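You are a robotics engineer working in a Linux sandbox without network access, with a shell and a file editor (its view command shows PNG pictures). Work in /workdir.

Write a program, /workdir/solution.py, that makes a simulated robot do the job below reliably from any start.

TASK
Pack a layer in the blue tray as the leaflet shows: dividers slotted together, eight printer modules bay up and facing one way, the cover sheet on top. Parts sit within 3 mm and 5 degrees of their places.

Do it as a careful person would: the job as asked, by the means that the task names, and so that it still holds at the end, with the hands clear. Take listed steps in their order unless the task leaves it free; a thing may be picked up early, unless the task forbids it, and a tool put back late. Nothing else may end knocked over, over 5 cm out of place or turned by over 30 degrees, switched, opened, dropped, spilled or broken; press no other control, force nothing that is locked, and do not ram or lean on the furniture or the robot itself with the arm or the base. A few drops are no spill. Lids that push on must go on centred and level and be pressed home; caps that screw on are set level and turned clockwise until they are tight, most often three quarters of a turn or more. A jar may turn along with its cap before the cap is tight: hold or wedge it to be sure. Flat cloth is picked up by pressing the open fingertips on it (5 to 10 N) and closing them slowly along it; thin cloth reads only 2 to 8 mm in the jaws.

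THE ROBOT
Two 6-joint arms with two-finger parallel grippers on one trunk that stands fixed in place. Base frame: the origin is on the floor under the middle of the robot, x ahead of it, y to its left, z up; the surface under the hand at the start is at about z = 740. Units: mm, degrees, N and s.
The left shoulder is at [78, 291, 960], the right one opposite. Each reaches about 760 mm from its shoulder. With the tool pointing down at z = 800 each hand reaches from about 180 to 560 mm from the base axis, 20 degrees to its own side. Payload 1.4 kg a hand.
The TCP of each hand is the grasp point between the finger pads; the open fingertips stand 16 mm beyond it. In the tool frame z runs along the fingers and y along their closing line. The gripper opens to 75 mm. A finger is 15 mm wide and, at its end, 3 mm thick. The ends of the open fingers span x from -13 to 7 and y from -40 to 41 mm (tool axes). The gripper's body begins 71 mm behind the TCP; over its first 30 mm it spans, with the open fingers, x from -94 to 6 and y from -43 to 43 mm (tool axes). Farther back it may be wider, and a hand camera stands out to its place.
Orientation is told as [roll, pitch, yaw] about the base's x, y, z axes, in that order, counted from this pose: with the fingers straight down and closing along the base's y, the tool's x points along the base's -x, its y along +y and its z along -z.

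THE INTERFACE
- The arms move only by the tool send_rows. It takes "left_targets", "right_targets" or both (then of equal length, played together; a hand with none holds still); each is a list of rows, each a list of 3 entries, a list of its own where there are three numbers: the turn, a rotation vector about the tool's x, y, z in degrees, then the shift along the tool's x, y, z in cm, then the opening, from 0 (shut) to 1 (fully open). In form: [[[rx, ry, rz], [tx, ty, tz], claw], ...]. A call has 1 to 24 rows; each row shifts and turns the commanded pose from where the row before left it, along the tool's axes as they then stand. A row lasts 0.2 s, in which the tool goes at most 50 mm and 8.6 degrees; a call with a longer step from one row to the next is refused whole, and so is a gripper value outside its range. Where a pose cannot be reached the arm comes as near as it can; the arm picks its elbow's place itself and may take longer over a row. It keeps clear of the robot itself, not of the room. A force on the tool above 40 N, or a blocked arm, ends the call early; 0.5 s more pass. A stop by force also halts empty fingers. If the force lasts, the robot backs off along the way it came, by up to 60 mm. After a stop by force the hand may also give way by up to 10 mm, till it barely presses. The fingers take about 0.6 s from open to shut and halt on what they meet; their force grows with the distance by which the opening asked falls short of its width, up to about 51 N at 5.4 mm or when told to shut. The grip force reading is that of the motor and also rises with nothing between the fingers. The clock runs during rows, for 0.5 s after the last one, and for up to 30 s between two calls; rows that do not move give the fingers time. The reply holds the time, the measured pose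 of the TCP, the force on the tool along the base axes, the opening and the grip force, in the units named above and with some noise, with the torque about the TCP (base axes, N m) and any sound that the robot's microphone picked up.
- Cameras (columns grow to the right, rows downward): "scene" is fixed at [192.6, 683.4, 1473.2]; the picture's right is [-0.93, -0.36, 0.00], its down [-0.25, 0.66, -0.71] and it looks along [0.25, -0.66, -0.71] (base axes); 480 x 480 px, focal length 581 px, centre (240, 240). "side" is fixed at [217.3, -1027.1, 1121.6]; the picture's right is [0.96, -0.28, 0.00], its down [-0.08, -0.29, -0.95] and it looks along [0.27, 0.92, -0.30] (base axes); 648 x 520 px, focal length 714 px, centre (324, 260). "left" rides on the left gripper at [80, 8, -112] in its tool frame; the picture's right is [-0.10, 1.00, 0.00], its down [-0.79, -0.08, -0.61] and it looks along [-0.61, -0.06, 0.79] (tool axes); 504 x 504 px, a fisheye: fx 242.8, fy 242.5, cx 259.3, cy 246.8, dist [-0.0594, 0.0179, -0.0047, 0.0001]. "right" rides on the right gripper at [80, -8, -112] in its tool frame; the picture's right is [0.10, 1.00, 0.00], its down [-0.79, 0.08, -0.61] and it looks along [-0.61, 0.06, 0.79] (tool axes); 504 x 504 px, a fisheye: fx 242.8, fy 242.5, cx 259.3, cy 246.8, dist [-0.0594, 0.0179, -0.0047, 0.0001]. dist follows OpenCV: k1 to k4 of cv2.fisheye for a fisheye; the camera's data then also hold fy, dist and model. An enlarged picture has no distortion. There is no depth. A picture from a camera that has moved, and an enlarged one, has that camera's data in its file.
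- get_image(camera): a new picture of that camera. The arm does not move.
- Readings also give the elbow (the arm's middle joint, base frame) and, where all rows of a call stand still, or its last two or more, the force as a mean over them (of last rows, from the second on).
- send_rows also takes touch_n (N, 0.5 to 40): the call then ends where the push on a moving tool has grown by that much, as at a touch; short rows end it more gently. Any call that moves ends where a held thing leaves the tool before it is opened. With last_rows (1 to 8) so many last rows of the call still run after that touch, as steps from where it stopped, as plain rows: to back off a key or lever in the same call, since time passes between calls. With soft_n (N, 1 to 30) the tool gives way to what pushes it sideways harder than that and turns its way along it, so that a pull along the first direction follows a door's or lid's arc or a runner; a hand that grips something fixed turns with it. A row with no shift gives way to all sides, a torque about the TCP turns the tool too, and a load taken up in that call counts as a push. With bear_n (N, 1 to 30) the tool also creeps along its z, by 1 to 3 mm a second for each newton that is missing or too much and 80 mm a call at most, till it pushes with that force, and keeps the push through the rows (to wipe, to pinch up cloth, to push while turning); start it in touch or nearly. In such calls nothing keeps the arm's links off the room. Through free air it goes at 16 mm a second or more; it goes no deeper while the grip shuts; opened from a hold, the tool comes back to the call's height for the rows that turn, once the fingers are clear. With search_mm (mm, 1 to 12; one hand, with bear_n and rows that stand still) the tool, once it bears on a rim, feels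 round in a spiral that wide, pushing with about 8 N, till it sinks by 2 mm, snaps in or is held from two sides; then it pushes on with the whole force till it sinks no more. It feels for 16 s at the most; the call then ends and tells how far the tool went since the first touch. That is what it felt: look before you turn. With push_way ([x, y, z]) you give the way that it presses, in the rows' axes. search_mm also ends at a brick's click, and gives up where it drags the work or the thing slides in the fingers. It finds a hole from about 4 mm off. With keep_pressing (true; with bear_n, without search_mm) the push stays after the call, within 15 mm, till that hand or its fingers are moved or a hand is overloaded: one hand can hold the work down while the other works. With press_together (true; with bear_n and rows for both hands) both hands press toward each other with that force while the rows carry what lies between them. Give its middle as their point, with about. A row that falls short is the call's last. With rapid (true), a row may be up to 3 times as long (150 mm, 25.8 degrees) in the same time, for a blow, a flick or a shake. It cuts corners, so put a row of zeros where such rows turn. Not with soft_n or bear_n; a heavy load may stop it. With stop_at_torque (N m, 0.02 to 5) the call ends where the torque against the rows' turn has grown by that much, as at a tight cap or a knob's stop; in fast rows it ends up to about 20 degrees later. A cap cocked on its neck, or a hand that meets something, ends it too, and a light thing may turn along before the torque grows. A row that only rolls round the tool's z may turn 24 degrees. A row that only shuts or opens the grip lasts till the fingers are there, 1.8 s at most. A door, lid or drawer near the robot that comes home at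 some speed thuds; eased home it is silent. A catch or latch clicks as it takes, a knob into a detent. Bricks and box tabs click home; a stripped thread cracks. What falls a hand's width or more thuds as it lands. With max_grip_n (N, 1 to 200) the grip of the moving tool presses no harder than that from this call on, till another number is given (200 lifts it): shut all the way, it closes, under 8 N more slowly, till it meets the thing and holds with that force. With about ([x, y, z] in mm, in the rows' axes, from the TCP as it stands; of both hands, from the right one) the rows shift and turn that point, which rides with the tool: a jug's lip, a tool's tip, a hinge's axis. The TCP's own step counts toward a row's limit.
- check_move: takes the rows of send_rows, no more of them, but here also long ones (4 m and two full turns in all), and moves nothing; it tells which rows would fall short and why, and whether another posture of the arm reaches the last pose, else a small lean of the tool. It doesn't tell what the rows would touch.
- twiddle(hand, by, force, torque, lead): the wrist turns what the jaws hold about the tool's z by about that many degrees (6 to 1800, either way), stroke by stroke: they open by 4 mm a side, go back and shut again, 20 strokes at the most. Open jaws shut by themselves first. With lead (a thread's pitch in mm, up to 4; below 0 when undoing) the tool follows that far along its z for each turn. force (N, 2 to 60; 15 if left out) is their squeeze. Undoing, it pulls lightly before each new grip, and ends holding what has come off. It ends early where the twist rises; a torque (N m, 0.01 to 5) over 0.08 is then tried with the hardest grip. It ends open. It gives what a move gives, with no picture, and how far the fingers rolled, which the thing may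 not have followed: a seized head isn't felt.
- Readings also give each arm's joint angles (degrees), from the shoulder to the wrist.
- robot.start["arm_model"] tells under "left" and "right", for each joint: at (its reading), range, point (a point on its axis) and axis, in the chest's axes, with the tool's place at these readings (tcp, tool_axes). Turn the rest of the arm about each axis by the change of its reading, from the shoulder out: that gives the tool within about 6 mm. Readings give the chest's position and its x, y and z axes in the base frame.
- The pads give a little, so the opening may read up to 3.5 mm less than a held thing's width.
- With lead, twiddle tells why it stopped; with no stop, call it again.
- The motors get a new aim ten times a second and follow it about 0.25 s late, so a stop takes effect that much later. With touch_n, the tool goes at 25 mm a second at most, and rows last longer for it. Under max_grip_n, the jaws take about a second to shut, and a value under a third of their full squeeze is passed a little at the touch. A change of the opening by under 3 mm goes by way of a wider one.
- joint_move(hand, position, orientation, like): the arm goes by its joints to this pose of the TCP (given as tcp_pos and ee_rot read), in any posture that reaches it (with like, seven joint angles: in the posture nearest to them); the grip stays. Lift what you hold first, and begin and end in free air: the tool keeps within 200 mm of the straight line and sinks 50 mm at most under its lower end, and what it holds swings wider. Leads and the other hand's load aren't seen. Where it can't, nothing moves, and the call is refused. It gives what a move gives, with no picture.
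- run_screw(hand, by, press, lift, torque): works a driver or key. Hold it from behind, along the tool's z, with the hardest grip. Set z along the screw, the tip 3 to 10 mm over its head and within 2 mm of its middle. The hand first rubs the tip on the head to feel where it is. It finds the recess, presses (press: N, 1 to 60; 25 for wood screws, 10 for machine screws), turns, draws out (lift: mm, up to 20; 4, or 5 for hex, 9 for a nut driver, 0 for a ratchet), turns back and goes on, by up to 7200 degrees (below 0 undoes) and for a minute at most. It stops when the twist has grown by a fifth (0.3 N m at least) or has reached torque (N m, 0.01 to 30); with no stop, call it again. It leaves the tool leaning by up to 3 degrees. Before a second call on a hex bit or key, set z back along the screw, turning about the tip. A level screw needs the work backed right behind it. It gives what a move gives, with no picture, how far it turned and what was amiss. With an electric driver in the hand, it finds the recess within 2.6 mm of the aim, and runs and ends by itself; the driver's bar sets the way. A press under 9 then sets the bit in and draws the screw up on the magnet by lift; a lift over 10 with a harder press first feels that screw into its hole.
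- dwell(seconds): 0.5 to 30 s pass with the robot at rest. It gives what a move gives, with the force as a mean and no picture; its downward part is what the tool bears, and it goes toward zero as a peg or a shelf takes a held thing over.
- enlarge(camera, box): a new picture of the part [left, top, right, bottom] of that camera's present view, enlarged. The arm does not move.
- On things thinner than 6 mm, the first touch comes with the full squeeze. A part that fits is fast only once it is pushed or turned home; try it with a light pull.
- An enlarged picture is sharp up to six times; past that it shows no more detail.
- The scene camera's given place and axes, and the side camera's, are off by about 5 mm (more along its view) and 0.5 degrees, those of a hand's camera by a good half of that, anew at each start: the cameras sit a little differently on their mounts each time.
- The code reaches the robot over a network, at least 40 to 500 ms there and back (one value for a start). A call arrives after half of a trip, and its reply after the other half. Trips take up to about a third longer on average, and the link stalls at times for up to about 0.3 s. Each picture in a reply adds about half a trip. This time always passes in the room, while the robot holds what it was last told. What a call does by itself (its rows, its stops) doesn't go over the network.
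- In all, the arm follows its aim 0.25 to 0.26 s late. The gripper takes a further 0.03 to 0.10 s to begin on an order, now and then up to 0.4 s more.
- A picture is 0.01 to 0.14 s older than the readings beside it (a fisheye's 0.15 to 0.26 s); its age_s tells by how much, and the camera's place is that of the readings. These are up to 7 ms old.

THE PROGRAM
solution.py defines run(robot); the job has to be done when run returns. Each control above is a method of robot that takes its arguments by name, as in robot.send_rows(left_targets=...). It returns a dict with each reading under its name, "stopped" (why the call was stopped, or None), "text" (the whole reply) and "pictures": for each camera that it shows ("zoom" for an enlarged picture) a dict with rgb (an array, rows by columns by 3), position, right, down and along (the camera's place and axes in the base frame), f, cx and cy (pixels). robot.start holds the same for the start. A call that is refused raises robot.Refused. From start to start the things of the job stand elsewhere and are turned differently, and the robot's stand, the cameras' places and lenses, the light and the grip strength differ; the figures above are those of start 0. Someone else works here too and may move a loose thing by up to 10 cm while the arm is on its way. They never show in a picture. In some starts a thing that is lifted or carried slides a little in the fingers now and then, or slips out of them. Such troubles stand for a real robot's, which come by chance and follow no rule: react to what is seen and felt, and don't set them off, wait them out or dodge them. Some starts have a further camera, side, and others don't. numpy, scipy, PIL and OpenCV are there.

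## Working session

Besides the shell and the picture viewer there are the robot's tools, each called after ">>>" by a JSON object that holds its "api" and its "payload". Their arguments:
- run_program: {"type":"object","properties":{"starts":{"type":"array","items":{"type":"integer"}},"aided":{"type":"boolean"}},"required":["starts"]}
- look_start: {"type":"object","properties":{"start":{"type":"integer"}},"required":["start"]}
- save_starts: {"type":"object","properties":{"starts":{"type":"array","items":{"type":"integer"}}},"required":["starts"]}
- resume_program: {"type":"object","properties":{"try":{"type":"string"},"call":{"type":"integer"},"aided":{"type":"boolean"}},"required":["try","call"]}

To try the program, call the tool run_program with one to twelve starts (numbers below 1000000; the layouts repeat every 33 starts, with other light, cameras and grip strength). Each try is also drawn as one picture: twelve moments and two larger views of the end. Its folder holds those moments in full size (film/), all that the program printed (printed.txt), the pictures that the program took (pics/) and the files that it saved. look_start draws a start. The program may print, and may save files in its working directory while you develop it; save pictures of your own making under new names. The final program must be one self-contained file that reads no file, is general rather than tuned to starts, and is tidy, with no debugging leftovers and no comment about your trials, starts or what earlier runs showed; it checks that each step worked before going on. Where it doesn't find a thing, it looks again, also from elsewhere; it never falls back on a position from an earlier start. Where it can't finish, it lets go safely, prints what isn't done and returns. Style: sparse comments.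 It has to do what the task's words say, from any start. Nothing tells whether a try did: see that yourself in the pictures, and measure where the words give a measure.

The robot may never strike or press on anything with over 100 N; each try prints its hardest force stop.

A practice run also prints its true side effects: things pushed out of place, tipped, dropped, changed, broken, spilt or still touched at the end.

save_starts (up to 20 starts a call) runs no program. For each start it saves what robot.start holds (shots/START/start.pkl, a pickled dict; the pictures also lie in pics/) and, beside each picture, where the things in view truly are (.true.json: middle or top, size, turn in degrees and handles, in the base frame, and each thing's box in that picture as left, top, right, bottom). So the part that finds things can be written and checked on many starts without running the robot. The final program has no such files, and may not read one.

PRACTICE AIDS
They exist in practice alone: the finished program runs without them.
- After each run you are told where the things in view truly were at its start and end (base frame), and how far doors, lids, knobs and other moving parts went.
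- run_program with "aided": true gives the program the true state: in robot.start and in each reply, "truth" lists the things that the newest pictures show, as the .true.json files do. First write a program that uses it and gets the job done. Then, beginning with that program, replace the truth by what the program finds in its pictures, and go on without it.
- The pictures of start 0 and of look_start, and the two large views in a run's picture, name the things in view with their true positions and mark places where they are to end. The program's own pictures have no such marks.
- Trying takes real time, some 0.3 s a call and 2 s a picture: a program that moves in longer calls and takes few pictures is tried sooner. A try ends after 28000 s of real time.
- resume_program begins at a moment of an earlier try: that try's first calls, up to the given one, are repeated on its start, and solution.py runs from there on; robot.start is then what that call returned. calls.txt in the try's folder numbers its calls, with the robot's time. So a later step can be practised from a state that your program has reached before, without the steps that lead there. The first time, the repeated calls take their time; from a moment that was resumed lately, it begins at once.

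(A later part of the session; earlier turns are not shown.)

```bash
cd /workdir; cat dev/job.py; cat dev/pc.py
```

```text
from modules import *  # dev

COVER_SEAT, COVER_TOP = frame([0, 0, 37]), TABLE + 38
COVER_IN_HAND = (1.0, 1.0, 1.5, 2, 2, 1)


def cover_grips():
    """Pinches of the bridge between the holes, or else of the strip between a hole and a long edge."""
    spots = [(0, 0, 90, 24, 0)] + [(x, y, 0, 64, 12) for x in (-24, 24) for y in (-44, 44)]
    grips = []
    for (x, y, yaw, width, cost), flip, tilt in itertools.product(spots, (0, 180), range(0, 36, 5)):
        tool = frame([x, y, 0], rz(yaw + flip)) @ pinch([0.11 * tilt - 2, 0, -2.8 - 0.075 * tilt], 0, tilt)
        grips.append(Grip(tool, tool, width, cost + 0.3 * abs(tilt - 20)))
    return grips


class Job(Modules):
    """The whole job: each step is tried again, after a new look, when it runs into trouble."""

    def __init__(self, robot):
        super().__init__(robot)
        self.cover = None

    def find_cover(self):
        self.cover = Body(COVER, frame([*(self.tray.pose[:2, 3] - [60, 305]), COVER_TOP - 1.5]))
        self.look_for(self.right, self.cover, COVER_TOP, "cover")
        self.things.append(self.cover)
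        note("cover", versus(self.cover, "cover sheet"))  # dev

    def find_fallen_cover(self):
        """Finds the cover again near where it left the fingers, at whatever height and slope."""
        arm, cover = self.right, self.cover
        self.vantage(arm, np.r_[cover.pose[:2, 3], TABLE + 20], 300, 70)
        view = arm.picture()
        guesses = [self.search(arm, view, COVER, TABLE + height, cover.pose[:2, 3], 150)[0][1] for height in (38, 20, 3)]
        if not self.choose([view], cover, guesses, {cover: (10, 10, 10, 5, 5, 3)}, WIDE, 0.5, 0.85):
            raise Trouble("the cover was not found")
        self.things.append(cover)

    def cover_seat(self, held):
        """The half turn of the cover on the tray that the arm does best, and its comfort there."""
        seats = [COVER_SEAT @ frame(R=rz(a)) for a in (0, 180)]
        ends = [self.tray.pose @ seat @ held for seat in seats]
        rooms = [comfort(self.right, T, self.right.above(T)) for T in ends]
        return seats[int(np.argmax(rooms))], max(rooms)

    def plan_cover(self):
        arm, best = self.right, (np.inf, None)
        for grip in cover_grips():
            T = self.cover.world @ grip.taken
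            room = min(comfort(arm, T, arm.above(T)), self.cover_seat(grip.held)[1])
            cost = grip.cost + 2 * max(12 - room, 0)
            if room > 3.5 and cost < best[0]:
                best = cost, grip
        if best[1] is None:
            raise Trouble("the cover is out of reach")
        return best[1]

    def pick_cover(self):
        arm, cover = self.right, self.cover
        cover.put_on(None)
        if cover not in self.things:
            self.find_fallen_cover()
        for _ in range(4):
            grip, before = self.plan_cover(), cover.pose
            arm.jaws(grip.thickness + 21)
            arm.travel(arm.above(cover.pose @ grip.taken, 55))
            if not self.relocate(arm, cover, cover.pose[2, 3] + 1.5):
                self.look_for(arm, cover, cover.pose[2, 3] + 1.5, "cover")
            elif np.linalg.norm(untwist(inv(before) @ cover.pose)) < 12:
                break
        else:
            raise Trouble("the cover does not stay in view")
        arm.line(lifted(cover.pose @ grip.taken, 14))
        self.study([arm.picture()], {cover: flat(2, 0.7), arm.hand: HAND_SIGMA}, NEAR)
        T = cover.pose @ grip.taken
        arm.trim(lifted(T, 12), gauge(TIPS, (2, 2, 3, 1.5, 2, 1.5)), 3)
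        arm.line(T, step=5, free=False)
        arm.trim(T, gauge(TIPS, (2, 2.5, 0.9, 1.2, 2, 1.5)), 3, free=False)
        arm.jaws(0)
        note("   gripped", arm.width, untwist(inv(T) @ arm.pose), cover.shares, versus(cover, "cover sheet"))  # dev
        if abs(arm.width - grip.thickness) > 7:
            raise Trouble("the cover was missed")
        arm.grasp(cover, inv(arm.pose) @ cover.pose)
        arm.line(lifted(arm.pose, 15), step=5, free=False)
        if not self.choose([arm.picture()], cover, [cover.pose], {cover: (3, 3, 2, 3, 3, 3)}, NEAR, 0.55):
            arm.put_back()
            raise Trouble("the cover does not sit in the fingers as it should")

    def watch_cover(self, seat, sigma=COVER_IN_HAND, hand=HAND_SIGMA, radii=NEAR):
        """The cover's twist from its seat, as both cameras show it; of the tray it leaves the foot, as a check."""
        tray = self.tray
        tray.shaded = True
        self.study(self.both_views(self.cover), {tray: flat(0.2, 0.06), self.right.hand: hand, self.cover: sigma}, radii)
        tray.shaded = False
        note("   cover", untwist(inv(tray.pose @ seat) @ self.cover.world), self.cover.shares, tray.shares, in_tray("cover sheet"))  # dev
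        if self.cover.score < 0.4 or tray.shares[1] < 0.35:
            raise Trouble("the cover or the tray was lost from sight")
        return untwist(inv(tray.pose @ seat) @ self.cover.world)

    def put_cover(self):
        """Holds the cover aside while the left camera finds the tray, then lays it on."""
        arm, cover = self.right, self.cover
        seat = self.cover_seat(inv(cover.pose))[0]

        def goal(height, aside=0):
            return self.tray.pose @ frame([aside, -0.15 * aside, height]) @ seat @ inv(cover.pose)
        arm.line(arm.above(arm.pose, max(TABLE + 85 - arm.lowest(arm.pose), 1)), free=False)
        waits = [goal(50, aside) for aside in (260, 200, 140)] + [arm.above(arm.taken_at, 50)]
        arm.travel(max(waits, key=lambda T: min(comfort(arm, T), 5)))
        self.post_watcher(self.tray.pose @ seat, 138, [ik(arm.side, goal(height)) for height in (45, 0)])
        arm.travel(goal(45), insist=False)
        self.watch_cover(seat, (2, 2, 2, 5, 5, 2), WATCHER_SIGMA, WIDE)
        arm.line(goal(9), step=8)
        for attempt in range(7):
            miss = self.watch_cover(seat)
            if np.linalg.norm(miss[:2]) < 0.8 + 0.2 * attempt and abs(miss[5]) < 0.8 and miss[2] < 3 + 0.3 * attempt:
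                break
            if attempt > 2:
                arm.line(goal(6), step=4, free=False)
            arm.trim(goal(2), gauge(cover.pose, (0.6, 0.6, 1.0, 0.8, 0.4, 0.4)), 4, free=False)
        arm.release(arm.width + 14, self.tray)
        arm.line(lifted(arm.pose, 15), step=5, free=False)
        arm.line(arm.above(arm.pose, 30), free=False)
        return seat

    def place_cover(self):
        if self.right.held is None:
            self.left.park(False)
            self.pick_cover()
        miss = self.watch_cover(self.put_cover(), (3, 3, 1, 1, 1, 2))
        if np.linalg.norm(miss[:2]) > 2.2 or abs(miss[2]) > 3 or np.linalg.norm(miss[3:]) > 2:
            raise Trouble("the cover does not sit in its place")

    def check_cells(self):
        """Looks at every packed module once more."""
        for x in (82, -82):
            arm = self.overlook(apply(self.tray.pose, box((x - 78, x + 78), (-25, 62), (35,))))
            self.find_tray(arm)
            for index in [i for i in self.packed if CELLS[i][0, 3] * x > 0]:
                self.glance(arm, index, 2.4)

    def recover(self):
        """Frees the arms after a trouble, and looks for what has left the fingers."""
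        for arm in self.arms:
            if not arm.synced:
                arm.sync()
            lost = arm.held if arm.width < 0.7 else None
            if lost:
                arm.release(20)
                self.things.remove(lost)
            elif arm.held is None and arm.claw == 0:
                arm.jaws(arm.width + 12)
            arm.rise()
            if lost and lost.shape is MODULE:
                self.survey([lost.pose[:2, 3]])

    def persist(self, step, *args):
        for attempt in range(12):
            try:
                if attempt:
                    self.recover()
                return step(*args)
            except (Trouble, self.robot.Refused) as trouble:
                reason = str(trouble)
                print(f"Setback: {reason}.")  # final
                note("TROUBLE", step.__name__, args, reason)  # dev
                dev_trouble(reason)  # dev
        raise Trouble(reason)

    def withdraw(self):
        """Puts back whatever is held where it was taken, and brings the arms clear."""
        for arm in self.arms:
            if arm.held:
                arm.put_back()
            arm.rise()
        for arm in self.arms:
            arm.park(False)


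def run(robot):
    robot = Spy(robot)  # dev
    job = Job(robot)  # final
    job, first = dev_begin(robot)  # dev
    steps = [("finding the tray", job.calibrate_arms), ("finding the modules", job.survey, (), 3),
             ("finding the cover", job.find_cover), ("finding the dividers", job.find_rack), ("reaching the tray", job.draw_tray)]
    steps += [(f"divider {i + 1}", job.place_divider, i) for i in range(len(SEATS))]
    steps += [(f"module {i + 1}", job.fill_cell, i) for i in range(len(CELLS))]
    steps += [("checking the modules", job.check_cells)]
    steps += [(f"checking module {i + 1}", job.fill_cell, i, 2.7) for i in range(len(CELLS))]
    steps += [("the cover", job.place_cover)]
    for i, (name, *step) in enumerate(steps):
        if i < first or dev_skip(job, i): continue  # dev
        note("STEP", name); save_state(job, i)  # dev
        try:
            job.persist(*step)
        except Trouble as trouble:
            print(f"Not done ({trouble}):", ", ".join(name for name, *_ in steps[i:]))
            break
        except Exception: dev_crash(); break  # dev
    for index in job.packed:
        if not job.sits_well(index):
            print(f"Not done: module {index + 1} sits off its place.")
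    _DEV["cap"] = 1e9  # dev
    try:
        job.persist(job.withdraw)
    except Trouble as trouble:
        print(f"The arms could not be brought clear ({trouble}).")
    dev_end()  # dev
"""pc.py RUN_START n n n: the program's pictures by number"""
from dbg import *
ims=[]
for a in sys.argv[1:]:
    if '_' in a: d=rundir(a);continue
    p=glob.glob(f'{d}/pics/{int(a):03d}_*.png')[0];im=cv2.imread(p);j=json.load(open(p[:-4]+'.json'));print(a,j['position'],j['along'])
    cv2.putText(im,p.split('/')[-1][:-4],(8,30),0,.9,(0,255,255),2);ims.append(im)
mont('m.png',ims,4,380)
```

View /workdir/runs/038_start419/film.png

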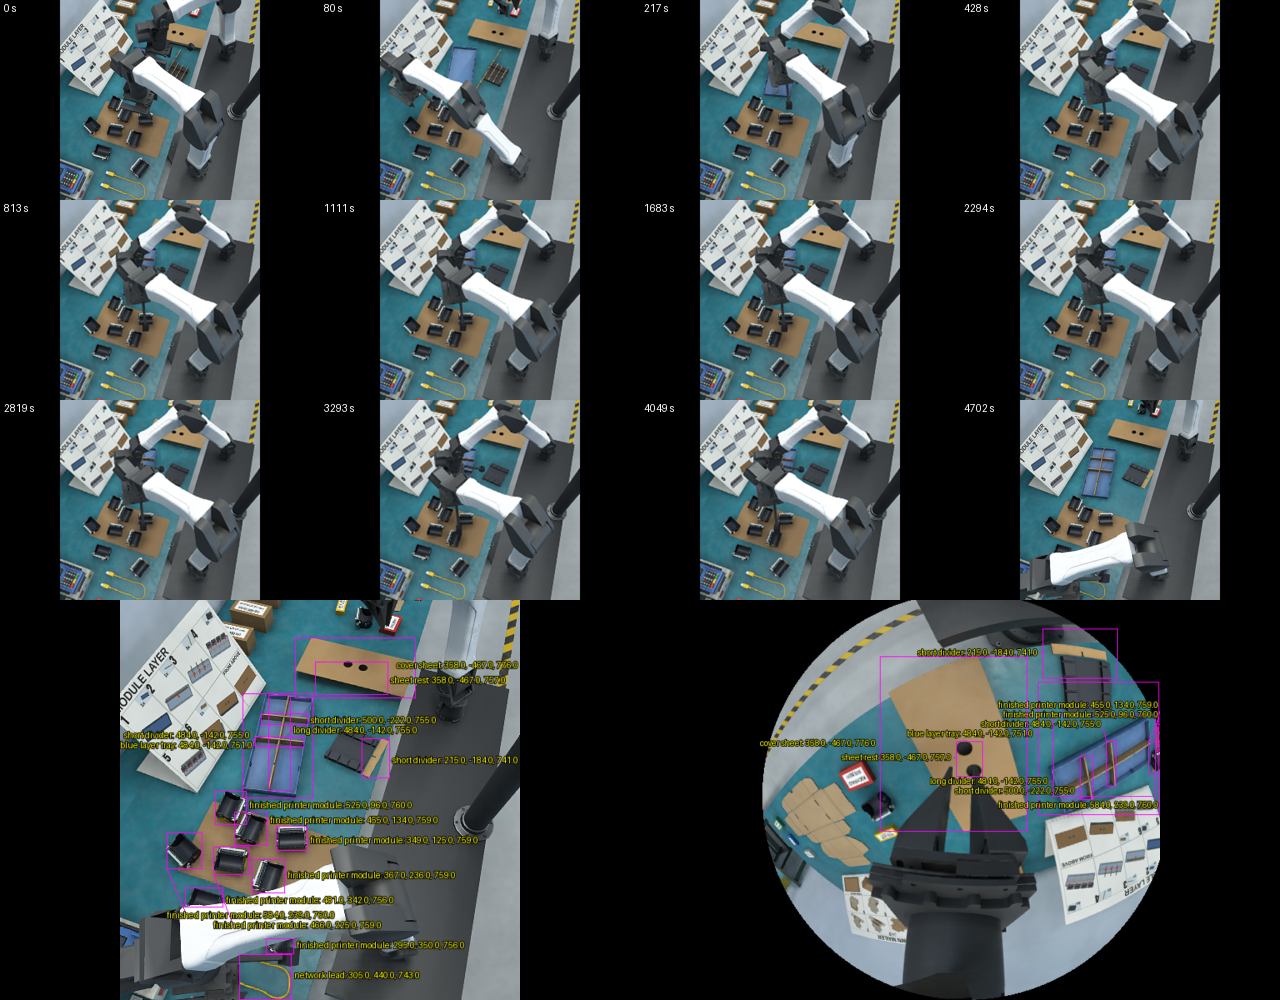

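```bash
cd /workdir; head -c 600 runs/038_start419/calls.txt; echo; sed -n 150,330p runs/038_start419/calls.txt | cut -c1-150; ls runs/038_start419/pics | head -8
```

```text
1 1.3 s joint_move
2 2.1 s joint_move
3 4.8 s send_rows
4 6.6 s send_rows
5 7.1 s get_image
6 7.2 s enlarge
7 8.7 s send_rows
8 9.2 s get_image
9 11.8 s send_rows
10 12.3 s get_image
11 14.8 s send_rows
12 15.3 s get_image
13 17.9 s send_rows
14 18.4 s get_image
15 21.9 s send_rows
16 22.4 s get_image
17 25.4 s send_rows
18 25.9 s get_image
19 28.4 s send_rows
20 28.9 s get_image
21 32.8 s send_rows
22 33.3 s get_image
23 36.4 s send_rows
24 39.5 s send_rows
25 40.1 s get_image
26 40.2 s enlarge
27 43.5 s send_rows
28 44.0 s get_image
29 46.5 s send_rows
30 47.0 s get_image
31 49.3 s send_rows
150 204.4 s send_rows
151 205.0 s get_image
152 205.1 s enlarge
153 208.5 s send_rows
154 209.0 s get_image
155 209.1 s enlarge
156 211.4 s send_rows
157 211.9 s get_image
158 212.0 s enlarge
159 216.7 s send_rows
160 217.6 s send_rows
161 219.6 s send_rows
162 220.8 s send_rows
163 222.3 s send_rows
164 225.3 s send_rows
165 225.8 s get_image
166 227.1 s send_rows
167 229.1 s send_rows
168 229.6 s get_image
169 231.7 s send_rows
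170 233.1 s send_rows
171 234.0 s send_rows
172 236.0 s send_rows
173 237.5 s send_rows
174 240.5 s send_rows
175 241.0 s get_image
176 242.9 s send_rows
177 243.4 s get_image
178 243.5 s enlarge
179 243.8 s get_image
180 243.9 s enlarge
181 245.4 s send_rows
182 246.8 s send_rows
183 247.3 s get_image
184 247.4 s enlarge
185 249.1 s send_rows
186 250.5 s send_rows
187 251.0 s get_image
188 251.1 s enlarge
189 252.8 s send_rows
190 253.3 s get_image
191 253.4 s enlarge
192 255.1 s send_rows
193 255.6 s get_image
194 255.7 s enlarge
195 257.4 s send_rows
196 258.0 s get_image
197 258.1 s enlarge
198 261.7 s send_rows
199 262.2 s get_image
200 262.3 s enlarge
201 264.0 s send_rows
202 264.6 s get_image
203 264.7 s enlarge
204 268.2 s send_rows
205 268.7 s get_image
206 268.8 s enlarge
207 271.0 s send_rows
208 271.5 s get_image
209 271.6 s enlarge
210 277.5 s send_rows
211 278.5 s send_rows
212 280.4 s send_rows
213 281.6 s send_rows
214 283.2 s send_rows
215 287.4 s send_rows
216 290.4 s send_rows
217 290.9 s get_image
218 292.2 s send_rows
219 294.0 s send_rows
220 294.5 s get_image
221 296.4 s send_rows
222 297.4 s send_rows
223 299.1 s send_rows
224 300.7 s send_rows
225 303.7 s send_rows
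226 304.4 s get_image
227 308.3 s send_rows
228 308.8 s get_image
229 308.9 s enlarge
230 309.3 s get_image
231 309.4 s enlarge
232 311.1 s send_rows
233 312.5 s send_rows
234 313.0 s get_image
235 313.1 s enlarge
236 316.7 s send_rows
237 317.2 s get_image
238 317.4 s enlarge
239 321.0 s send_rows
240 321.6 s get_image
241 321.6 s enlarge
242 328.9 s send_rows
243 329.4 s get_image
244 329.5 s enlarge
245 337.3 s send_rows
246 337.8 s get_image
247 337.9 s enlarge
248 339.6 s send_rows
249 340.9 s send_rows
250 341.4 s get_image
251 341.6 s enlarge
252 345.1 s send_rows
253 345.6 s get_image
254 345.7 s enlarge
255 347.6 s send_rows
256 348.1 s get_image
257 348.2 s enlarge
258 351.8 s send_rows
259 352.3 s get_image
260 352.4 s enlarge
261 354.8 s send_rows
262 355.3 s get_image
263 355.4 s enlarge
264 363.0 s send_rows
265 363.5 s get_image
266 363.6 s enlarge
267 365.3 s send_rows
268 366.7 s send_rows
269 368.1 s send_rows
270 368.6 s get_image
271 368.7 s enlarge
272 372.2 s send_rows
273 372.8 s get_image
274 372.9 s enlarge
275 374.7 s send_rows
276 375.2 s get_image
277 375.4 s enlarge
278 379.2 s send_rows
279 379.7 s get_image
280 379.8 s enlarge
281 382.1 s send_rows
282 382.6 s get_image
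283 382.7 s enlarge
284 390.2 s send_rows
285 390.7 s get_image
286 390.8 s enlarge
287 392.5 s send_rows
288 393.9 s send_rows
289 395.2 s send_rows
290 395.8 s get_image
291 395.9 s enlarge
292 399.4 s send_rows
293 399.9 s get_image
294 400.0 s enlarge
295 401.9 s send_rows
296 402.4 s get_image
297 402.5 s enlarge
298 406.1 s send_rows
299 406.6 s get_image
300 406.7 s enlarge
301 409.1 s send_rows
302 409.6 s get_image
303 409.8 s enlarge
304 417.8 s send_rows
305 418.3 s get_image
306 418.4 s enlarge
307 420.1 s send_rows
308 421.4 s send_rows
309 422.0 s get_image
310 422.1 s enlarge
311 425.6 s send_rows
312 426.1 s get_image
313 426.2 s enlarge
314 428.0 s send_rows
315 428.6 s get_image
316 428.7 s enlarge
317 432.2 s send_rows
318 432.8 s get_image
319 432.9 s enlarge
320 435.3 s send_rows
321 435.8 s get_image
322 435.9 s enlarge
323 443.5 s send_rows
324 444.0 s get_image
325 444.1 s enlarge
326 445.8 s send_rows
327 447.2 s send_rows
328 448.6 s send_rows
329 449.1 s get_image
330 449.2 s enlarge
000_left.json
000_left.png
000_right.json
000_right.png
000_scene.json
000_scene.png
000_side.json
000_side.png
```

```bash
cd /workdir; cat dev/arm.py
```

```text
from shapes import *  # dev

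MOUNTS = {"right": frame([80.1, -7.85, -111.0], turn([-30.58, -27.72, 81.08])),
          "left": frame([80.07, 7.82, -110.46], turn([-28.46, -31.36, 91.75]))}
OPENING = 75.0
CLEAR, ARMS_APART = TABLE + 55, 165.0
HULL = np.vstack([box((-7, 6), (-41, 41), (16,)), box((-50, 6), (-52, 52), (-32,)), box((-96, 8), (-50, 50), (-66, -170)),
                  box((72, 100), (-22, 22), (-134, -106))])
# Per joint, in degrees: its dead band, its least sure step, and the scatter of a step.
FRICTION = np.array([0.36, 0.92, 0.47, 0.66, 0.64, 0.5])
LEAST_STEP = np.array([0.05, 0.1, 0.3, 0.3, 0.05, 0.05])
SCATTER = np.array([0.06, 0.14, 0.18, 0.18, 0.07, 0.07])
# Arm model: joint offsets, sag per N m, backlash, and a twist of the tool.
MODEL_MEAN = np.r_[np.zeros(6), 0, 0.05, 0.05, 0.35, 0, 0, 0.12, 0, 0, 0.04, 0.12, 0.05, np.zeros(6)]
MODEL_SIGMA = np.r_[1, 1.5, 1.5, 1.5, 1.5, 1.5, 1e-3, 0.04, 0.04, 0.3, 0.4, 1e-3, 0.04, 1e-3, 1e-3, 0.04, 0.05, 0.03,
                    0.7, 0.7, 0.7, 0.3, 0.3, 0.3]


class Trouble(Exception):
    """A step did not work."""


class Floor:
    """A map of where the table is bare, and of how far each spot is from large things that the job does not know."""
    middle, reach, cell = np.array([500.0, 50.0]), 550, 5.0

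    def __init__(self):
        size = round(2 * self.reach / self.cell) + 1
        self.bare, self.seen = np.zeros((2, size, size), np.uint8)
        self.headroom = np.full((size, size), 99.0)

    def index(self, points):
        index = np.round((points[..., :2] - self.middle + self.reach) / self.cell).astype(int)
        return tuple(np.clip(index, 0, len(self.bare) - 1).T[::-1])

    def cramps(self, points, height):
        """Whether any of the points is over such a thing at less than this height."""
        return bool((self.headroom[self.index(points[points[:, 2] < TABLE + height])] < 8).any())


def overreach(step):
    """How far past its dead band a joint is aimed when it moves by a step: it creeps a little before that."""
    step = np.clip(step, 0.02, 50)
    return step + 0.15 * np.log(-np.expm1(-step / 0.15))


def gauge(spot, tolerance, slant=(0, 0)):
    """Turns a twist of the tool into errors at a spot, in tolerances; a shift along the slant counts as height."""
    shear = np.eye(6)
    shear[:2, 2] = np.negative(slant)
    return shear @ adjoint(inv(spot)) / np.array(tolerance, float)[:, None]


def gravity_torque(side, q):
    shoulder, elbow, joint4, wrist, T = chain(side, q)
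    masses = np.array([1.47, 0.98, 0.47, 0.4, 0.65])
    centres = np.array([(shoulder + elbow) / 2, (elbow + joint4) / 2, wrist, wrist, apply(T, [-38, 0, -90])])
    axes = jacobian(side, q)[3:].T
    torque = np.zeros(6)
    for j, point in enumerate((shoulder, elbow, joint4, wrist)):
        lever = masses[j:] @ (centres[j:] - point)
        torque[j + 1] = 9.81e-3 * (lever[0] * axes[j + 1, 1] - lever[1] * axes[j + 1, 0])
    return torque


class Arm:
    """One arm, driven in joint space with its friction and its calibration allowed for."""

    def __init__(self, robot, side, floor):
        self.robot, self.side, self.floor = robot, side, floor
        self.model, self.drift = MODEL_MEAN.copy(), np.eye(4)
        self.play, self.bias, self.friction = np.zeros(6), np.zeros(6), FRICTION.copy()
        self.q = read_joints(side, robot.start)
        self.aim, self.claw, self.synced, self.swaying = self.q.copy(), 1.0, False, False
        self.hand = Body(PALM, np.eye(4))
        self.camera = Body(None, MOUNTS[side], self.hand)
        self.fingers = [Body(FINGERS[s], np.eye(4), self.hand) for s in (-1, 1)]
        self.lens = View(robot.start["pictures"][side], self.camera)
        self.held = self.taken_at = self.taken_from = self.partner = None
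        self.take(robot.start)

    @property
    def pose(self):
        return self.hand.pose

    @property
    def riders(self):
        return [self.hand] + self.fingers + ([self.held] if self.held else [])

    def take(self, reply):
        q = read_joints(self.side, reply)
        self.play = np.clip(self.play + (q - self.q) / 0.13, -1, 1)
        self.q, self.width = q, float(reply[self.side + "_width"])
        self.reply = reply  # dev
        for s, finger in zip((-1, 1), self.fingers):
            finger.pose = frame([0, s * self.width / 2, 0])
        self.correct(self.drift)

    def correct(self, drift):
        """Sets the local correction between the arm's model and where the camera finds the hand."""
        self.drift = drift
        self.hand.pose = drift @ self.tool(self.q, self.play)

    def settle(self):
        """Keeps the hand where a fit has put it."""
        self.drift = self.pose @ inv(self.tool(self.q, self.play))

    def slack(self, q, play):
        """The true joint angles less the read ones are this matrix times the model."""
        torque = gravity_torque(self.side, q)
        flank = np.clip(play - torque / 0.08, -1, 1)
        return np.hstack([np.eye(6), np.diag(torque), -np.diag(flank), np.zeros((6, 6))])

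    def tool(self, q, play):
        return fk(self.side, q + self.slack(q, play) @ self.model) @ twist(self.model[18:])

    def joints(self, T, room=-1.5, gap=-5.0):
        """The joint readings at which the tool is at T; None without this much room to their limits and gap to the robot."""
        true = ik(self.side, inv(self.drift) @ T @ inv(twist(self.model[18:])))
        if true is None:
            return None
        play = np.clip(self.play + (true - self.q - self.slack(self.q, self.play) @ self.model) / 0.3, -1, 1)
        q = true - self.slack(true, play) @ self.model
        return q if margin(q) > room and body_gap(self.side, q) > gap else None

    def gap(self, path, partner_joints):
        other = skeleton(self.partner.side, partner_joints)
        return min(apart(skeleton(self.side, q), other) for q in path)

    def hull(self, T):
        return apply(T, HULL if self.held is None else np.vstack([HULL, apply(self.held.pose, self.held.shape.bounds)]))

    def lowest(self, T):
        return float(self.hull(T)[:, 2].min())

    def sees(self, T, points, rim):
        """Which points the camera shows with the tool at T, past the fingers and so many pixels inside the picture's rim."""
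        uv = self.lens.project(apply(inv(T @ self.camera.pose), points))
        return self.lens.inside(uv, rim) & (uv[:, 1] < 240)

    def sync(self):
        """Makes the commanded pose known by commanding the present one; where that is refused, the next journey does it."""
        T = fk(self.side, self.q)
        angles = Rotation.from_matrix(T[:3, :3] @ DOWN).as_euler("xyz", degrees=True)
        self.aim = self.q.copy()
        with contextlib.suppress(self.robot.Refused):
            self.take(self.robot.joint_move(hand=self.side, position=T[:3, 3].tolist(), orientation=angles.tolist()))
            self.synced = self.swaying = True

    def send(self, aims, give=9.0):
        """Plays joint aims as rows; raises Trouble if the arm is stopped, or a joint falls short by more than give."""
        rows, last = [], self.aim
        for q in aims:
            for parts in range(1, 40):
                frames = [fk(self.side, last + (q - last) * i / parts) for i in range(parts + 1)]
                steps = [untwist(inv(a) @ b) for a, b in zip(frames, frames[1:])]
                if all(np.linalg.norm(s[:3]) < 49 and np.linalg.norm(s[3:]) < 8.5 for s in steps):
                    break
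            rows += [[s[3:].tolist(), (s[:3] / 10).tolist(), self.claw] for s in steps]
            last = q
        self.aim = last.copy()
        for i in range(0, len(rows), 24):
            reply = self.robot.send_rows(**{self.side + "_targets": rows[i:i + 24]})
            self.take(reply)
            self.partner.take(reply)
            self.swaying = True
            if reply["stopped"]:
                note("STOPPED", reply["text"])  # dev
                self.aim, self.synced = self.q.copy(), False
                raise Trouble(f"the {self.side} arm was stopped: {reply['stopped']}")
        astray = np.linalg.norm(untwist(inv(fk(self.side, self.aim)) @ fk(self.side, self.q)))
        if np.abs(self.q - self.aim).max() > give and astray > 3 * give:
            note("FAR", self.q - self.aim, reply["text"])  # dev
            self.synced = False
            raise Trouble(f"the {self.side} arm fell short")

    def follow(self, path, free=True):
        """Leads each joint along the path by its friction; at rest the aims sit amid the dead bands."""
        aims, start, last, way, run = [], self.q, self.q, np.zeros(6), np.zeros(6)
        for q in path:
            step, lead = q - last, self.friction.copy()
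            lead[1] *= 0.25 + gravity_torque(self.side, q)[1] / 11
            heading = np.where(np.abs(step) > 0.04, np.sign(step), way)
            run, way = np.where(heading == way, run, 0) + step * heading, heading
            if not aims and np.abs(step).max() < 3:
                aims.append(last + self.bias + 0.7 * lead * way)
            aims.append(q + self.bias + way * (lead + overreach(run) - np.clip(run, 0.02, 50)))
            last = q
        self.send(aims + [aims[-1], last + self.bias], 4.5 if free else 9.0)
        self.play = np.where(run > 0.3, way, self.play)
        self.correct(self.drift)
        trace(self.side, len(path), free, start, last, self.q, way, self.bias, self.friction)  # dev
        if free:
            run = np.minimum(run, 5)
            short = np.clip(overreach(run) - overreach(run + (self.q - last) * way), -0.6, 0.6) * np.abs(way)
            creep = (self.q - start) * (way == 0)
            creep = np.clip(creep - np.clip(creep, -0.06, 0.06), -0.3, 0.3)
            self.bias = np.clip(self.bias + 0.33 * short * way - 1.2 * creep, -0.9, 0.9)
            self.friction = np.clip(self.friction + 0.15 * short - 0.3 * np.abs(creep), 0.5 * FRICTION, 1.7 * FRICTION)

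    def line(self, *goals, step=12.0, free=True):
        """Moves the tool along straight lines."""
        path, last = [], self.pose
        for T in goals:
            d = untwist(inv(last) @ T)
            n = math.ceil(max(np.linalg.norm(d[:3]) / step, np.linalg.norm(d[3:]) / min(7, step / 2), 1e-6))
            path += [self.joints(between(last, T, (i + 1) / n)) for i in range(n)]
            last = T
        if any(q is None for q in path):
            raise Trouble(f"a place is out of the {self.side} arm's reach")
        self.follow(path, free)

    def response(self):
        """The tool's twist per degree of each joint."""
        return np.kron(np.eye(2), self.pose[:3, :3].T) @ jacobian(self.side, self.q)

    def step(self, step, free=True):
        play = np.where(step == 0, self.play, np.sign(step))
        self.follow([self.q + step + (self.slack(self.q, self.play) - self.slack(self.q, play)) @ self.model], free)

    def nudge(self, miss, scale, free=True):
        """A small move that makes up what is missing on a gauge, by those joints whose stick and slip matters least."""
        J, best = scale @ self.response(), (np.inf, None)
        for used in itertools.product((False, True), repeat=6):
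            used = np.array(used)
            A, step = J[:, used], np.zeros(6)
            step[used] = np.linalg.solve(A.T @ A + 0.05 * np.eye(used.sum()), A.T @ miss)
            step = np.where(used, np.sign(step) * np.maximum(np.abs(step), LEAST_STEP), 0)
            cost = ((miss - J @ step) ** 2).sum() + ((A * SCATTER[used]) ** 2).sum()
            if used.any() and cost < best[0]:
                best = cost, step
        before, q = self.pose, self.q  # dev
        self.step(best[1], free)
        note("      nudge", best[1], "did", self.q - q, "miss", miss, "->", miss - scale @ untwist(inv(before) @ self.pose))  # dev

    def trim(self, T, scale, tries=5, free=True):
        """Brings the tool to T, within the tolerances of a gauge."""
        for _ in range(tries):
            miss = untwist(inv(self.pose) @ T)
            if np.abs(scale @ miss).max() < 1:
                return
            if np.linalg.norm(miss) > 9:
                self.line(T, free=free)
            else:
                self.nudge(scale @ miss, scale, free)

    def above(self, T, least=40.0):
        """The pose from which the tool comes down to T: clear of all that stands on the table."""
        rise = max(least, CLEAR - self.lowest(T))
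        return frame([*(-0.4 * rise * T[:2, 2]), rise]) @ T

    def rise(self):
        rise = CLEAR - self.lowest(self.pose)
        while rise > 3:
            for outward in (0, -0.5, 0.5, -1.5):
                T = frame(rz(self.q[0]) @ [outward * rise, 0, rise]) @ self.pose
                if self.joints(T, 1, 4) is not None:
                    return self.line(T, free=False)
            rise -= 5

    def arc(self, goal, arch):
        """Even steps in joint space to a goal, with the shoulder raised on the way; the tool's poses along them."""
        for count in itertools.count(math.ceil(max(np.abs(goal - self.q).max() / 7, 1e-6))):
            path = [self.q + (goal - self.q) * s - [0, arch * math.sin(math.pi * s), 0, 0, 0, 0] for s in np.linspace(0, 1, count + 1)]
            poses = [fk(self.side, q) for q in path]
            steps = [untwist(inv(a) @ b) for a, b in zip(poses, poses[1:])]
            if all(np.linalg.norm(s[:3]) < 40 and np.linalg.norm(s[3:]) < 7.5 for s in steps):
                return path[1:], [self.drift @ self.tool(q, self.play) for q in path[1:]]

    def route(self, goal):
        """A way to a goal, arched where it would sink or pass low over tall things."""
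        level = min(self.lowest(self.pose), self.lowest(self.drift @ self.tool(goal, self.play)), CLEAR + 20) - 3
        best = np.inf, None
        for arch in range(0, 32, 2):
            path, poses = self.arc(goal, arch)
            sunk = max(level - min(map(self.lowest, poses)), 0)
            cramped = np.mean([self.floor.cramps(self.hull(T), 140) for T in poses])
            cost = 100 * sunk + 50 * cramped + 0.5 * arch + 1000 * (arch > 0 and min(q[1] for q in path) < Q_LOW[1] + 2)
            best = min(best, (cost, path), key=lambda option: option[0])
            if best[0] <= 0.5 * arch + 1:
                break
        note("      route arch", (best[0], arch, cramped)) if arch else None  # dev
        return best[1]

    def travel(self, T, insist=True):
        """Rises clear of the table and goes to the tool pose T, round the stand, with the other arm out of the way."""
        self.rise()
        if not self.synced:
            self.sync()
        if np.linalg.norm(T[:3, 3] - self.pose[:3, 3]) > 120:
            self.correct(np.eye(4))
        goal = self.joints(T)
        if goal is None:
            raise Trouble(f"a place is out of the {self.side} arm's reach")
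        path = self.route(goal)
        if insist and self.gap(path, self.partner.q) < ARMS_APART:
            self.partner.park(False)
        if min(body_gap(self.side, q) for q in path) < 2:
            note("detour")  # dev
            self.follow(self.route(np.r_[(self.q[0] + goal[0]) / 2, 25, 85, 70, 0, (self.q[5] + goal[5]) / 2]))
            path = self.route(goal)
        self.follow(path)

    def park(self, insist=True):
        sign = 1 if self.side == "left" else -1
        T = pointing([300, 450 * sign, 970], 25 * sign)
        if np.linalg.norm(self.pose[:3, 3] - T[:3, 3]) > 30:
            self.travel(T, insist)

    def jaws(self, width):
        self.claw = float(np.clip(width / OPENING, 0, 1))
        self.send([self.aim])

    def grasp(self, body, pose):
        """Notes that a body now rides in the fingers at a pose."""
        self.held, self.taken_at, self.taken_from = body, self.pose, body.on
        body.pose, body.on = pose, self.hand

    def release(self, width, onto=None):
        self.follow([self.q], free=False)
        self.held.put_on(onto)
        self.held = None
        self.jaws(width)

    def put_back(self):
        """Sets what is held down where it was taken."""
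        if np.linalg.norm(untwist(inv(self.pose) @ self.taken_at)) > 35:
            self.travel(self.above(self.taken_at))
        self.line(self.taken_at, step=6, free=False)
        self.release(self.width + 14, self.taken_from)
        self.line(lifted(self.pose, 20), step=6, free=False)

    def picture(self, points=None, pad=0.05):
        """The hand camera's whole view, or its enlarged part that holds the points (base frame)."""
        if self.swaying:
            time.sleep(0.45)
            self.swaying = False
        if points is None:
            self.lens = View(self.robot.get_image(camera=self.side)["pictures"][self.side], self.camera)
            return self.lens
        X = apply(inv(self.camera.world), points)
        slopes = np.clip(X[:, :2] / np.maximum(X[:, 2:], 1), -1.3, 1.3)
        middle, half = (slopes.min(0) + slopes.max(0)) / 2, max(np.ptp(slopes, axis=0).max() / 2 + pad, 0.18)
        uv = np.clip(self.lens.project(np.array([(middle[0] + s * half, middle[1], 1) for s in (-1, 0, 1)])), 6, 497)
        row = (uv[:, 1].min() + uv[:, 1].max()) / 2
        part = [round(v) for v in (uv[0, 0], row - 5, uv[2, 0], row + 5)]
        return View(self.robot.enlarge(camera=self.side, box=part)["pictures"]["zoom"], self.camera, self.lens.mat)

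    def closeup(self, body):
        return [self.picture(), self.picture(body.corners, 0.1)]


def calibrate(sightings, arms, tray):
    """Fits the arm models and the tray's place to sightings (arm, joints, play, tray in the tool frame, spread)."""
    slots = {arm.side: slice(6 + 24 * i, 30 + 24 * i) for i, arm in enumerate(arms)}
    weight = 1 / np.r_[100, 100, 1e-3, 1e-3, 1e-3, 30, np.tile(MODEL_SIGMA, len(arms))] ** 2
    for step in range(8):
        H = np.diag(weight)
        g = weight * np.concatenate([np.zeros(6)] + [MODEL_MEAN - arm.model for arm in arms])
        misses = []  # dev
        for arm, q, play, seen, spread in sightings:
            T, slack = arm.tool(q, play), arm.slack(q, play)
            to_tray = adjoint(inv(seen))
            J = np.zeros((6, len(weight)))
            J[:, :6] = np.eye(6)
            moves = np.kron(np.eye(2), T[:3, :3].T) @ jacobian(arm.side, q + slack @ arm.model) @ slack
            J[:, slots[arm.side]] = -to_tray @ (moves + np.eye(6, 24, 18))
            e = untwist(inv(tray.pose) @ T @ seen)
            W = np.linalg.inv(spread + to_tray @ np.diag([0.4] * 3 + [0.03] * 3) @ to_tray.T)
            misses.append(math.sqrt(e @ W @ e / 6))  # dev
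            W /= 1 + (e @ W @ e / 24) * (step > 1)
            H += J.T @ W @ J
            g += J.T @ W @ e
        delta = np.linalg.solve(H, g)
        tray.pose = tray.pose @ twist(delta[:6])
        for arm in arms:
            arm.model += delta[slots[arm.side]]
    _DEV["misses"] = np.array(misses)  # dev
```

```bash
cd /workdir; awk '$4=="get_image"||$4=="enlarge"{n++; if($1>=215&&$1<=300) print $1,$2,$4,n}' runs/038_start419/calls.txt | tr '\n' ';'; ls runs/038_start419/pics | grep png | sed -n 95,135p | tr '\n' ' '; cat dev/dbg.py | head -60
```

```text
217 290.9 get_image 111;220 294.5 get_image 112;226 304.4 get_image 113;228 308.8 get_image 114;229 308.9 enlarge 115;230 309.3 get_image 116;231 309.4 enlarge 117;234 313.0 get_image 118;235 313.1 enlarge 119;237 317.2 get_image 120;238 317.4 enlarge 121;240 321.6 get_image 122;241 321.6 enlarge 123;243 329.4 get_image 124;244 329.5 enlarge 125;246 337.8 get_image 126;247 337.9 enlarge 127;250 341.4 get_image 128;251 341.6 enlarge 129;253 345.6 get_image 130;254 345.7 enlarge 131;256 348.1 get_image 132;257 348.2 enlarge 133;259 352.3 get_image 134;260 352.4 enlarge 135;262 355.3 get_image 136;263 355.4 enlarge 137;265 363.5 get_image 138;266 363.6 enlarge 139;270 368.6 get_image 140;271 368.7 enlarge 141;273 372.8 get_image 142;274 372.9 enlarge 143;276 375.2 get_image 144;277 375.4 enlarge 145;279 379.7 get_image 146;280 379.8 enlarge 147;282 382.6 get_image 148;283 382.7 enlarge 149;285 390.7 get_image 150;286 390.8 enlarge 151;290 395.8 get_image 152;291 395.9 enlarge 153;293 399.9 get_image 154;294 400.0 enlarge 155;296 402.4 get_image 156;297 402.5 enlarge 157;299 406.6 get_image 158;300 406.7 enlarge 159;1109_zoom.png 110_zoom.png 1111_right.png 1112_zoom.png 1119_right.png 1120_zoom.png 1126_right.png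 1127_zoom.png 1133_right.png 1134_zoom.png 113_right.png 1140_right.png 1141_zoom.png 1147_right.png 1148_zoom.png 114_zoom.png 1150_right.png 1151_zoom.png 1153_right.png 1154_zoom.png 1160_right.png 1161_zoom.png 1167_right.png 1168_zoom.png 1174_right.png 1175_zoom.png 1182_right.png 1183_zoom.png 1189_right.png 118_right.png 1190_zoom.png 1192_right.png 1193_zoom.png 1195_right.png 1196_zoom.png 119_zoom.png 1202_right.png 1203_zoom.png 1209_right.png 1210_zoom.png 1216_right.png import sys;sys.path.insert(0,'/workdir/dev');sys.path.insert(0,'/workdir')
import pickle,time,glob,json
from vis import *
from mont import mont
np.set_printoptions(precision=2,suppress=True,linewidth=170)
import shapes as _sh
SH={v:next(o for o in list(vars(_sh).values())+list(_sh.FINGERS.values()) if id(o)==k) for k,v in _sh.NAMES.items()}
def draw(view,bodies,scale=2,crop=None,gamma=0.8,only=None):
    im=cv2.resize((255*(view.rgb[...,::-1]/255)**gamma).astype(np.uint8),None,fx=scale,fy=scale,interpolation=cv2.INTER_CUBIC)
    placed=[(b.shape,inv(view.camera.world)@b.world) for b in bodies]
    for b,(s,T) in zip(bodies,placed):
        if only is not None and b not in only: continue
        p,uv,n,k,reach=outline(view,b,placed,2000)
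        if not len(p): continue
        sh,ok,w=match_edges(view,uv,n,k,np.maximum(1.2*view.f[0]/reach,2))
        good=ok&(np.abs(sh)<np.maximum(1,.6*view.f[0]/reach))
        for u,g in zip(uv,good):
            cv2.circle(im,tuple(((u+.5)*scale*16-8).round().astype(int)),16,(0,255,0) if g else (0,0,255),-1,cv2.LINE_AA,4)
    if crop is not None:
        c=[int(max(0,x)*scale) for x in crop];im=im[c[1]:c[3],c[0]:c[2]]
    return im
def rundir(run):
    if '_' in run and 'start' not in run: run='%03d_start%s'%(int(run.split('_')[0]),run.split('_')[1])
    return '/workdir/runs/'+run
def load(run,n,which='pose'):
    d=pickle.load(open(glob.glob(f'{rundir(run)}/looks/{n:03d}_*.pkl')[0],'rb'))
    B=[Body(SH.get(b['name']),b[which]) for b in d['bodies']]
    for b,r in zip(B,d['bodies']): b.on=None if r['on'] is None else B[r['on']];b.name=r['name'];b.shaded=r.get('shaded',False)
    d['all']=B;d['drawn']=[b for b,r in zip(B,d['bodies']) if r['drawn']];d['measured']=[b for b,r in zip(B,d['bodies']) if r['measured']]
    d['free']={b:r['sigma'] for b,r in zip(B,d['bodies']) if r['sigma'] is not None}
    d['views']=[View(dict(p,rgb=cv2.imdecode(p['rgb'],1)[...,::-1]),B[p['cam']],p['mat']) for p in d['pics']]
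    return d
def refit(d,radii=None): fit(d['views'],d['drawn'],d['measured'],d['free'],radii or d['radii'])
def show(run,ns,cols=3,h=504,out='m.png',scale=2,crop=None,bare=False,which='pose',again=False,view=None,every=False):
    ims=[]
    for n in ns:
        d=load(run,n,'before' if again else which)
        if again: refit(d);print(n,[(b.name,b.shares) for b in d['measured']])
        for i,v in enumerate(d['views']):
            if view is not None and i!=view: continue
            im=draw(v,[] if bare else d['drawn'],scale,crop,only=None if every else d['measured'])
            cv2.putText(im,'%d %s'%(n,d['tag']),(8,34),0,1.1,(0,255,255),2);ims.append(im)
    mont(out,ims,cols,h)
if __name__=='__main__':
    a=[x for x in sys.argv[2:] if x.isdigit()];o=dict(x.split('=') for x in sys.argv[2:] if '=' in x)
    show(sys.argv[1],[int(x) for x in a],**{k:eval(v) for k,v in o.items()})
```

```bash
cd /workdir; cat build.py; cat dev/devtools.py 2>/dev/null | head -150; ls dev
```

```text
"""python build.py [final] [state=path] [extra=file]"""
import sys,re,base64
final='final' in sys.argv;opt=dict(a.split('=') for a in sys.argv[1:] if '=' in a)
out=[] if final else [open('dev/log.py').read()]
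if 'state' in opt: out.append('_STATE = %r\n'%base64.b64encode(open(opt['state'],'rb').read()))
for p in ['kin','vis','shapes','arm','find','eyes','strips','modules','job']+([opt['extra']] if 'extra' in opt else []):
    L=[]
    for l in open(f'dev/{p}.py').read().split('\n'):
        if l.endswith('# dev') and (final or re.match(r'from \w+ import \*',l)): continue
        if l.endswith('  # final'):
            if not final: continue
            l=l[:-9]
        L.append(l)
    out.append('\n'.join(L).strip('\n')+'\n')
open('solution.py','w').write('\n\n'.join(out))
arm.py
ba_mod.py
base0.py
base1.py
cellfit.py
coverfit.py
dbg.py
ed.py
end036.txt
eyes.py
find.py
fitmod.py
fstat.py
heldfit.py
idx.pkl
job.py
k0.py
kin.py
kinerr.pkl
kinerr.py
kinfit.py
layouts.py
lint.py
lk.py
log.py
loosefit.py
meas.py
mock.py
modposes.pkl
modules.py
mv.py
pairs.pkl
pc.py
plan0.py
refine.py
shapes.py
stripfit.py
strips.py
survfit.py
t.py
th.pkl
vis.py
x1.py
x10.py
x11.py
x12.py
x13.py
x14.py
x16.py
x17.py
x18.py
x19.py
x20.py
x21.py
x22.py
x23.py
x24.py
x25.py
x26.py
x27.py
x28.py
x29.py
x3.py
x30.py
x31.py
x32.py
x33.py
x34.py
x35.py
x36.py
x37.py
x38.py
x39.py
x4.py
x5.py
x6.py
x7.py
x8.py
x9.py
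```

```bash
cd /workdir; python dev/pc.py 38_419 230 231 237 238 240 241 243 244 246 247 253 254 259 260 262 263
```

```text
230 [376.4, -265.7, 874.7] [0.708, 0.2199, -0.6711]
231 [320.6, 91.8, 1040.6] [0.385, -0.8297, -0.4041]
237 [320.6, 91.7, 1040.6] [0.3851, -0.8298, -0.4039]Traceback (most recent call last):
  File "/workdir/dev/pc.py", line 6, in <module>
    p=glob.glob(f'{d}/pics/{int(a):03d}_*.png')[0];im=cv2.imread(p);j=json.load(open(p[:-4]+'.json'));print(a,j['position'],j['along'])
      ~~~~~~~~~~~~~~~~~~~~~~~~~~~~~~~~~~~~~~~~~^^^
IndexError: list index out of range
```

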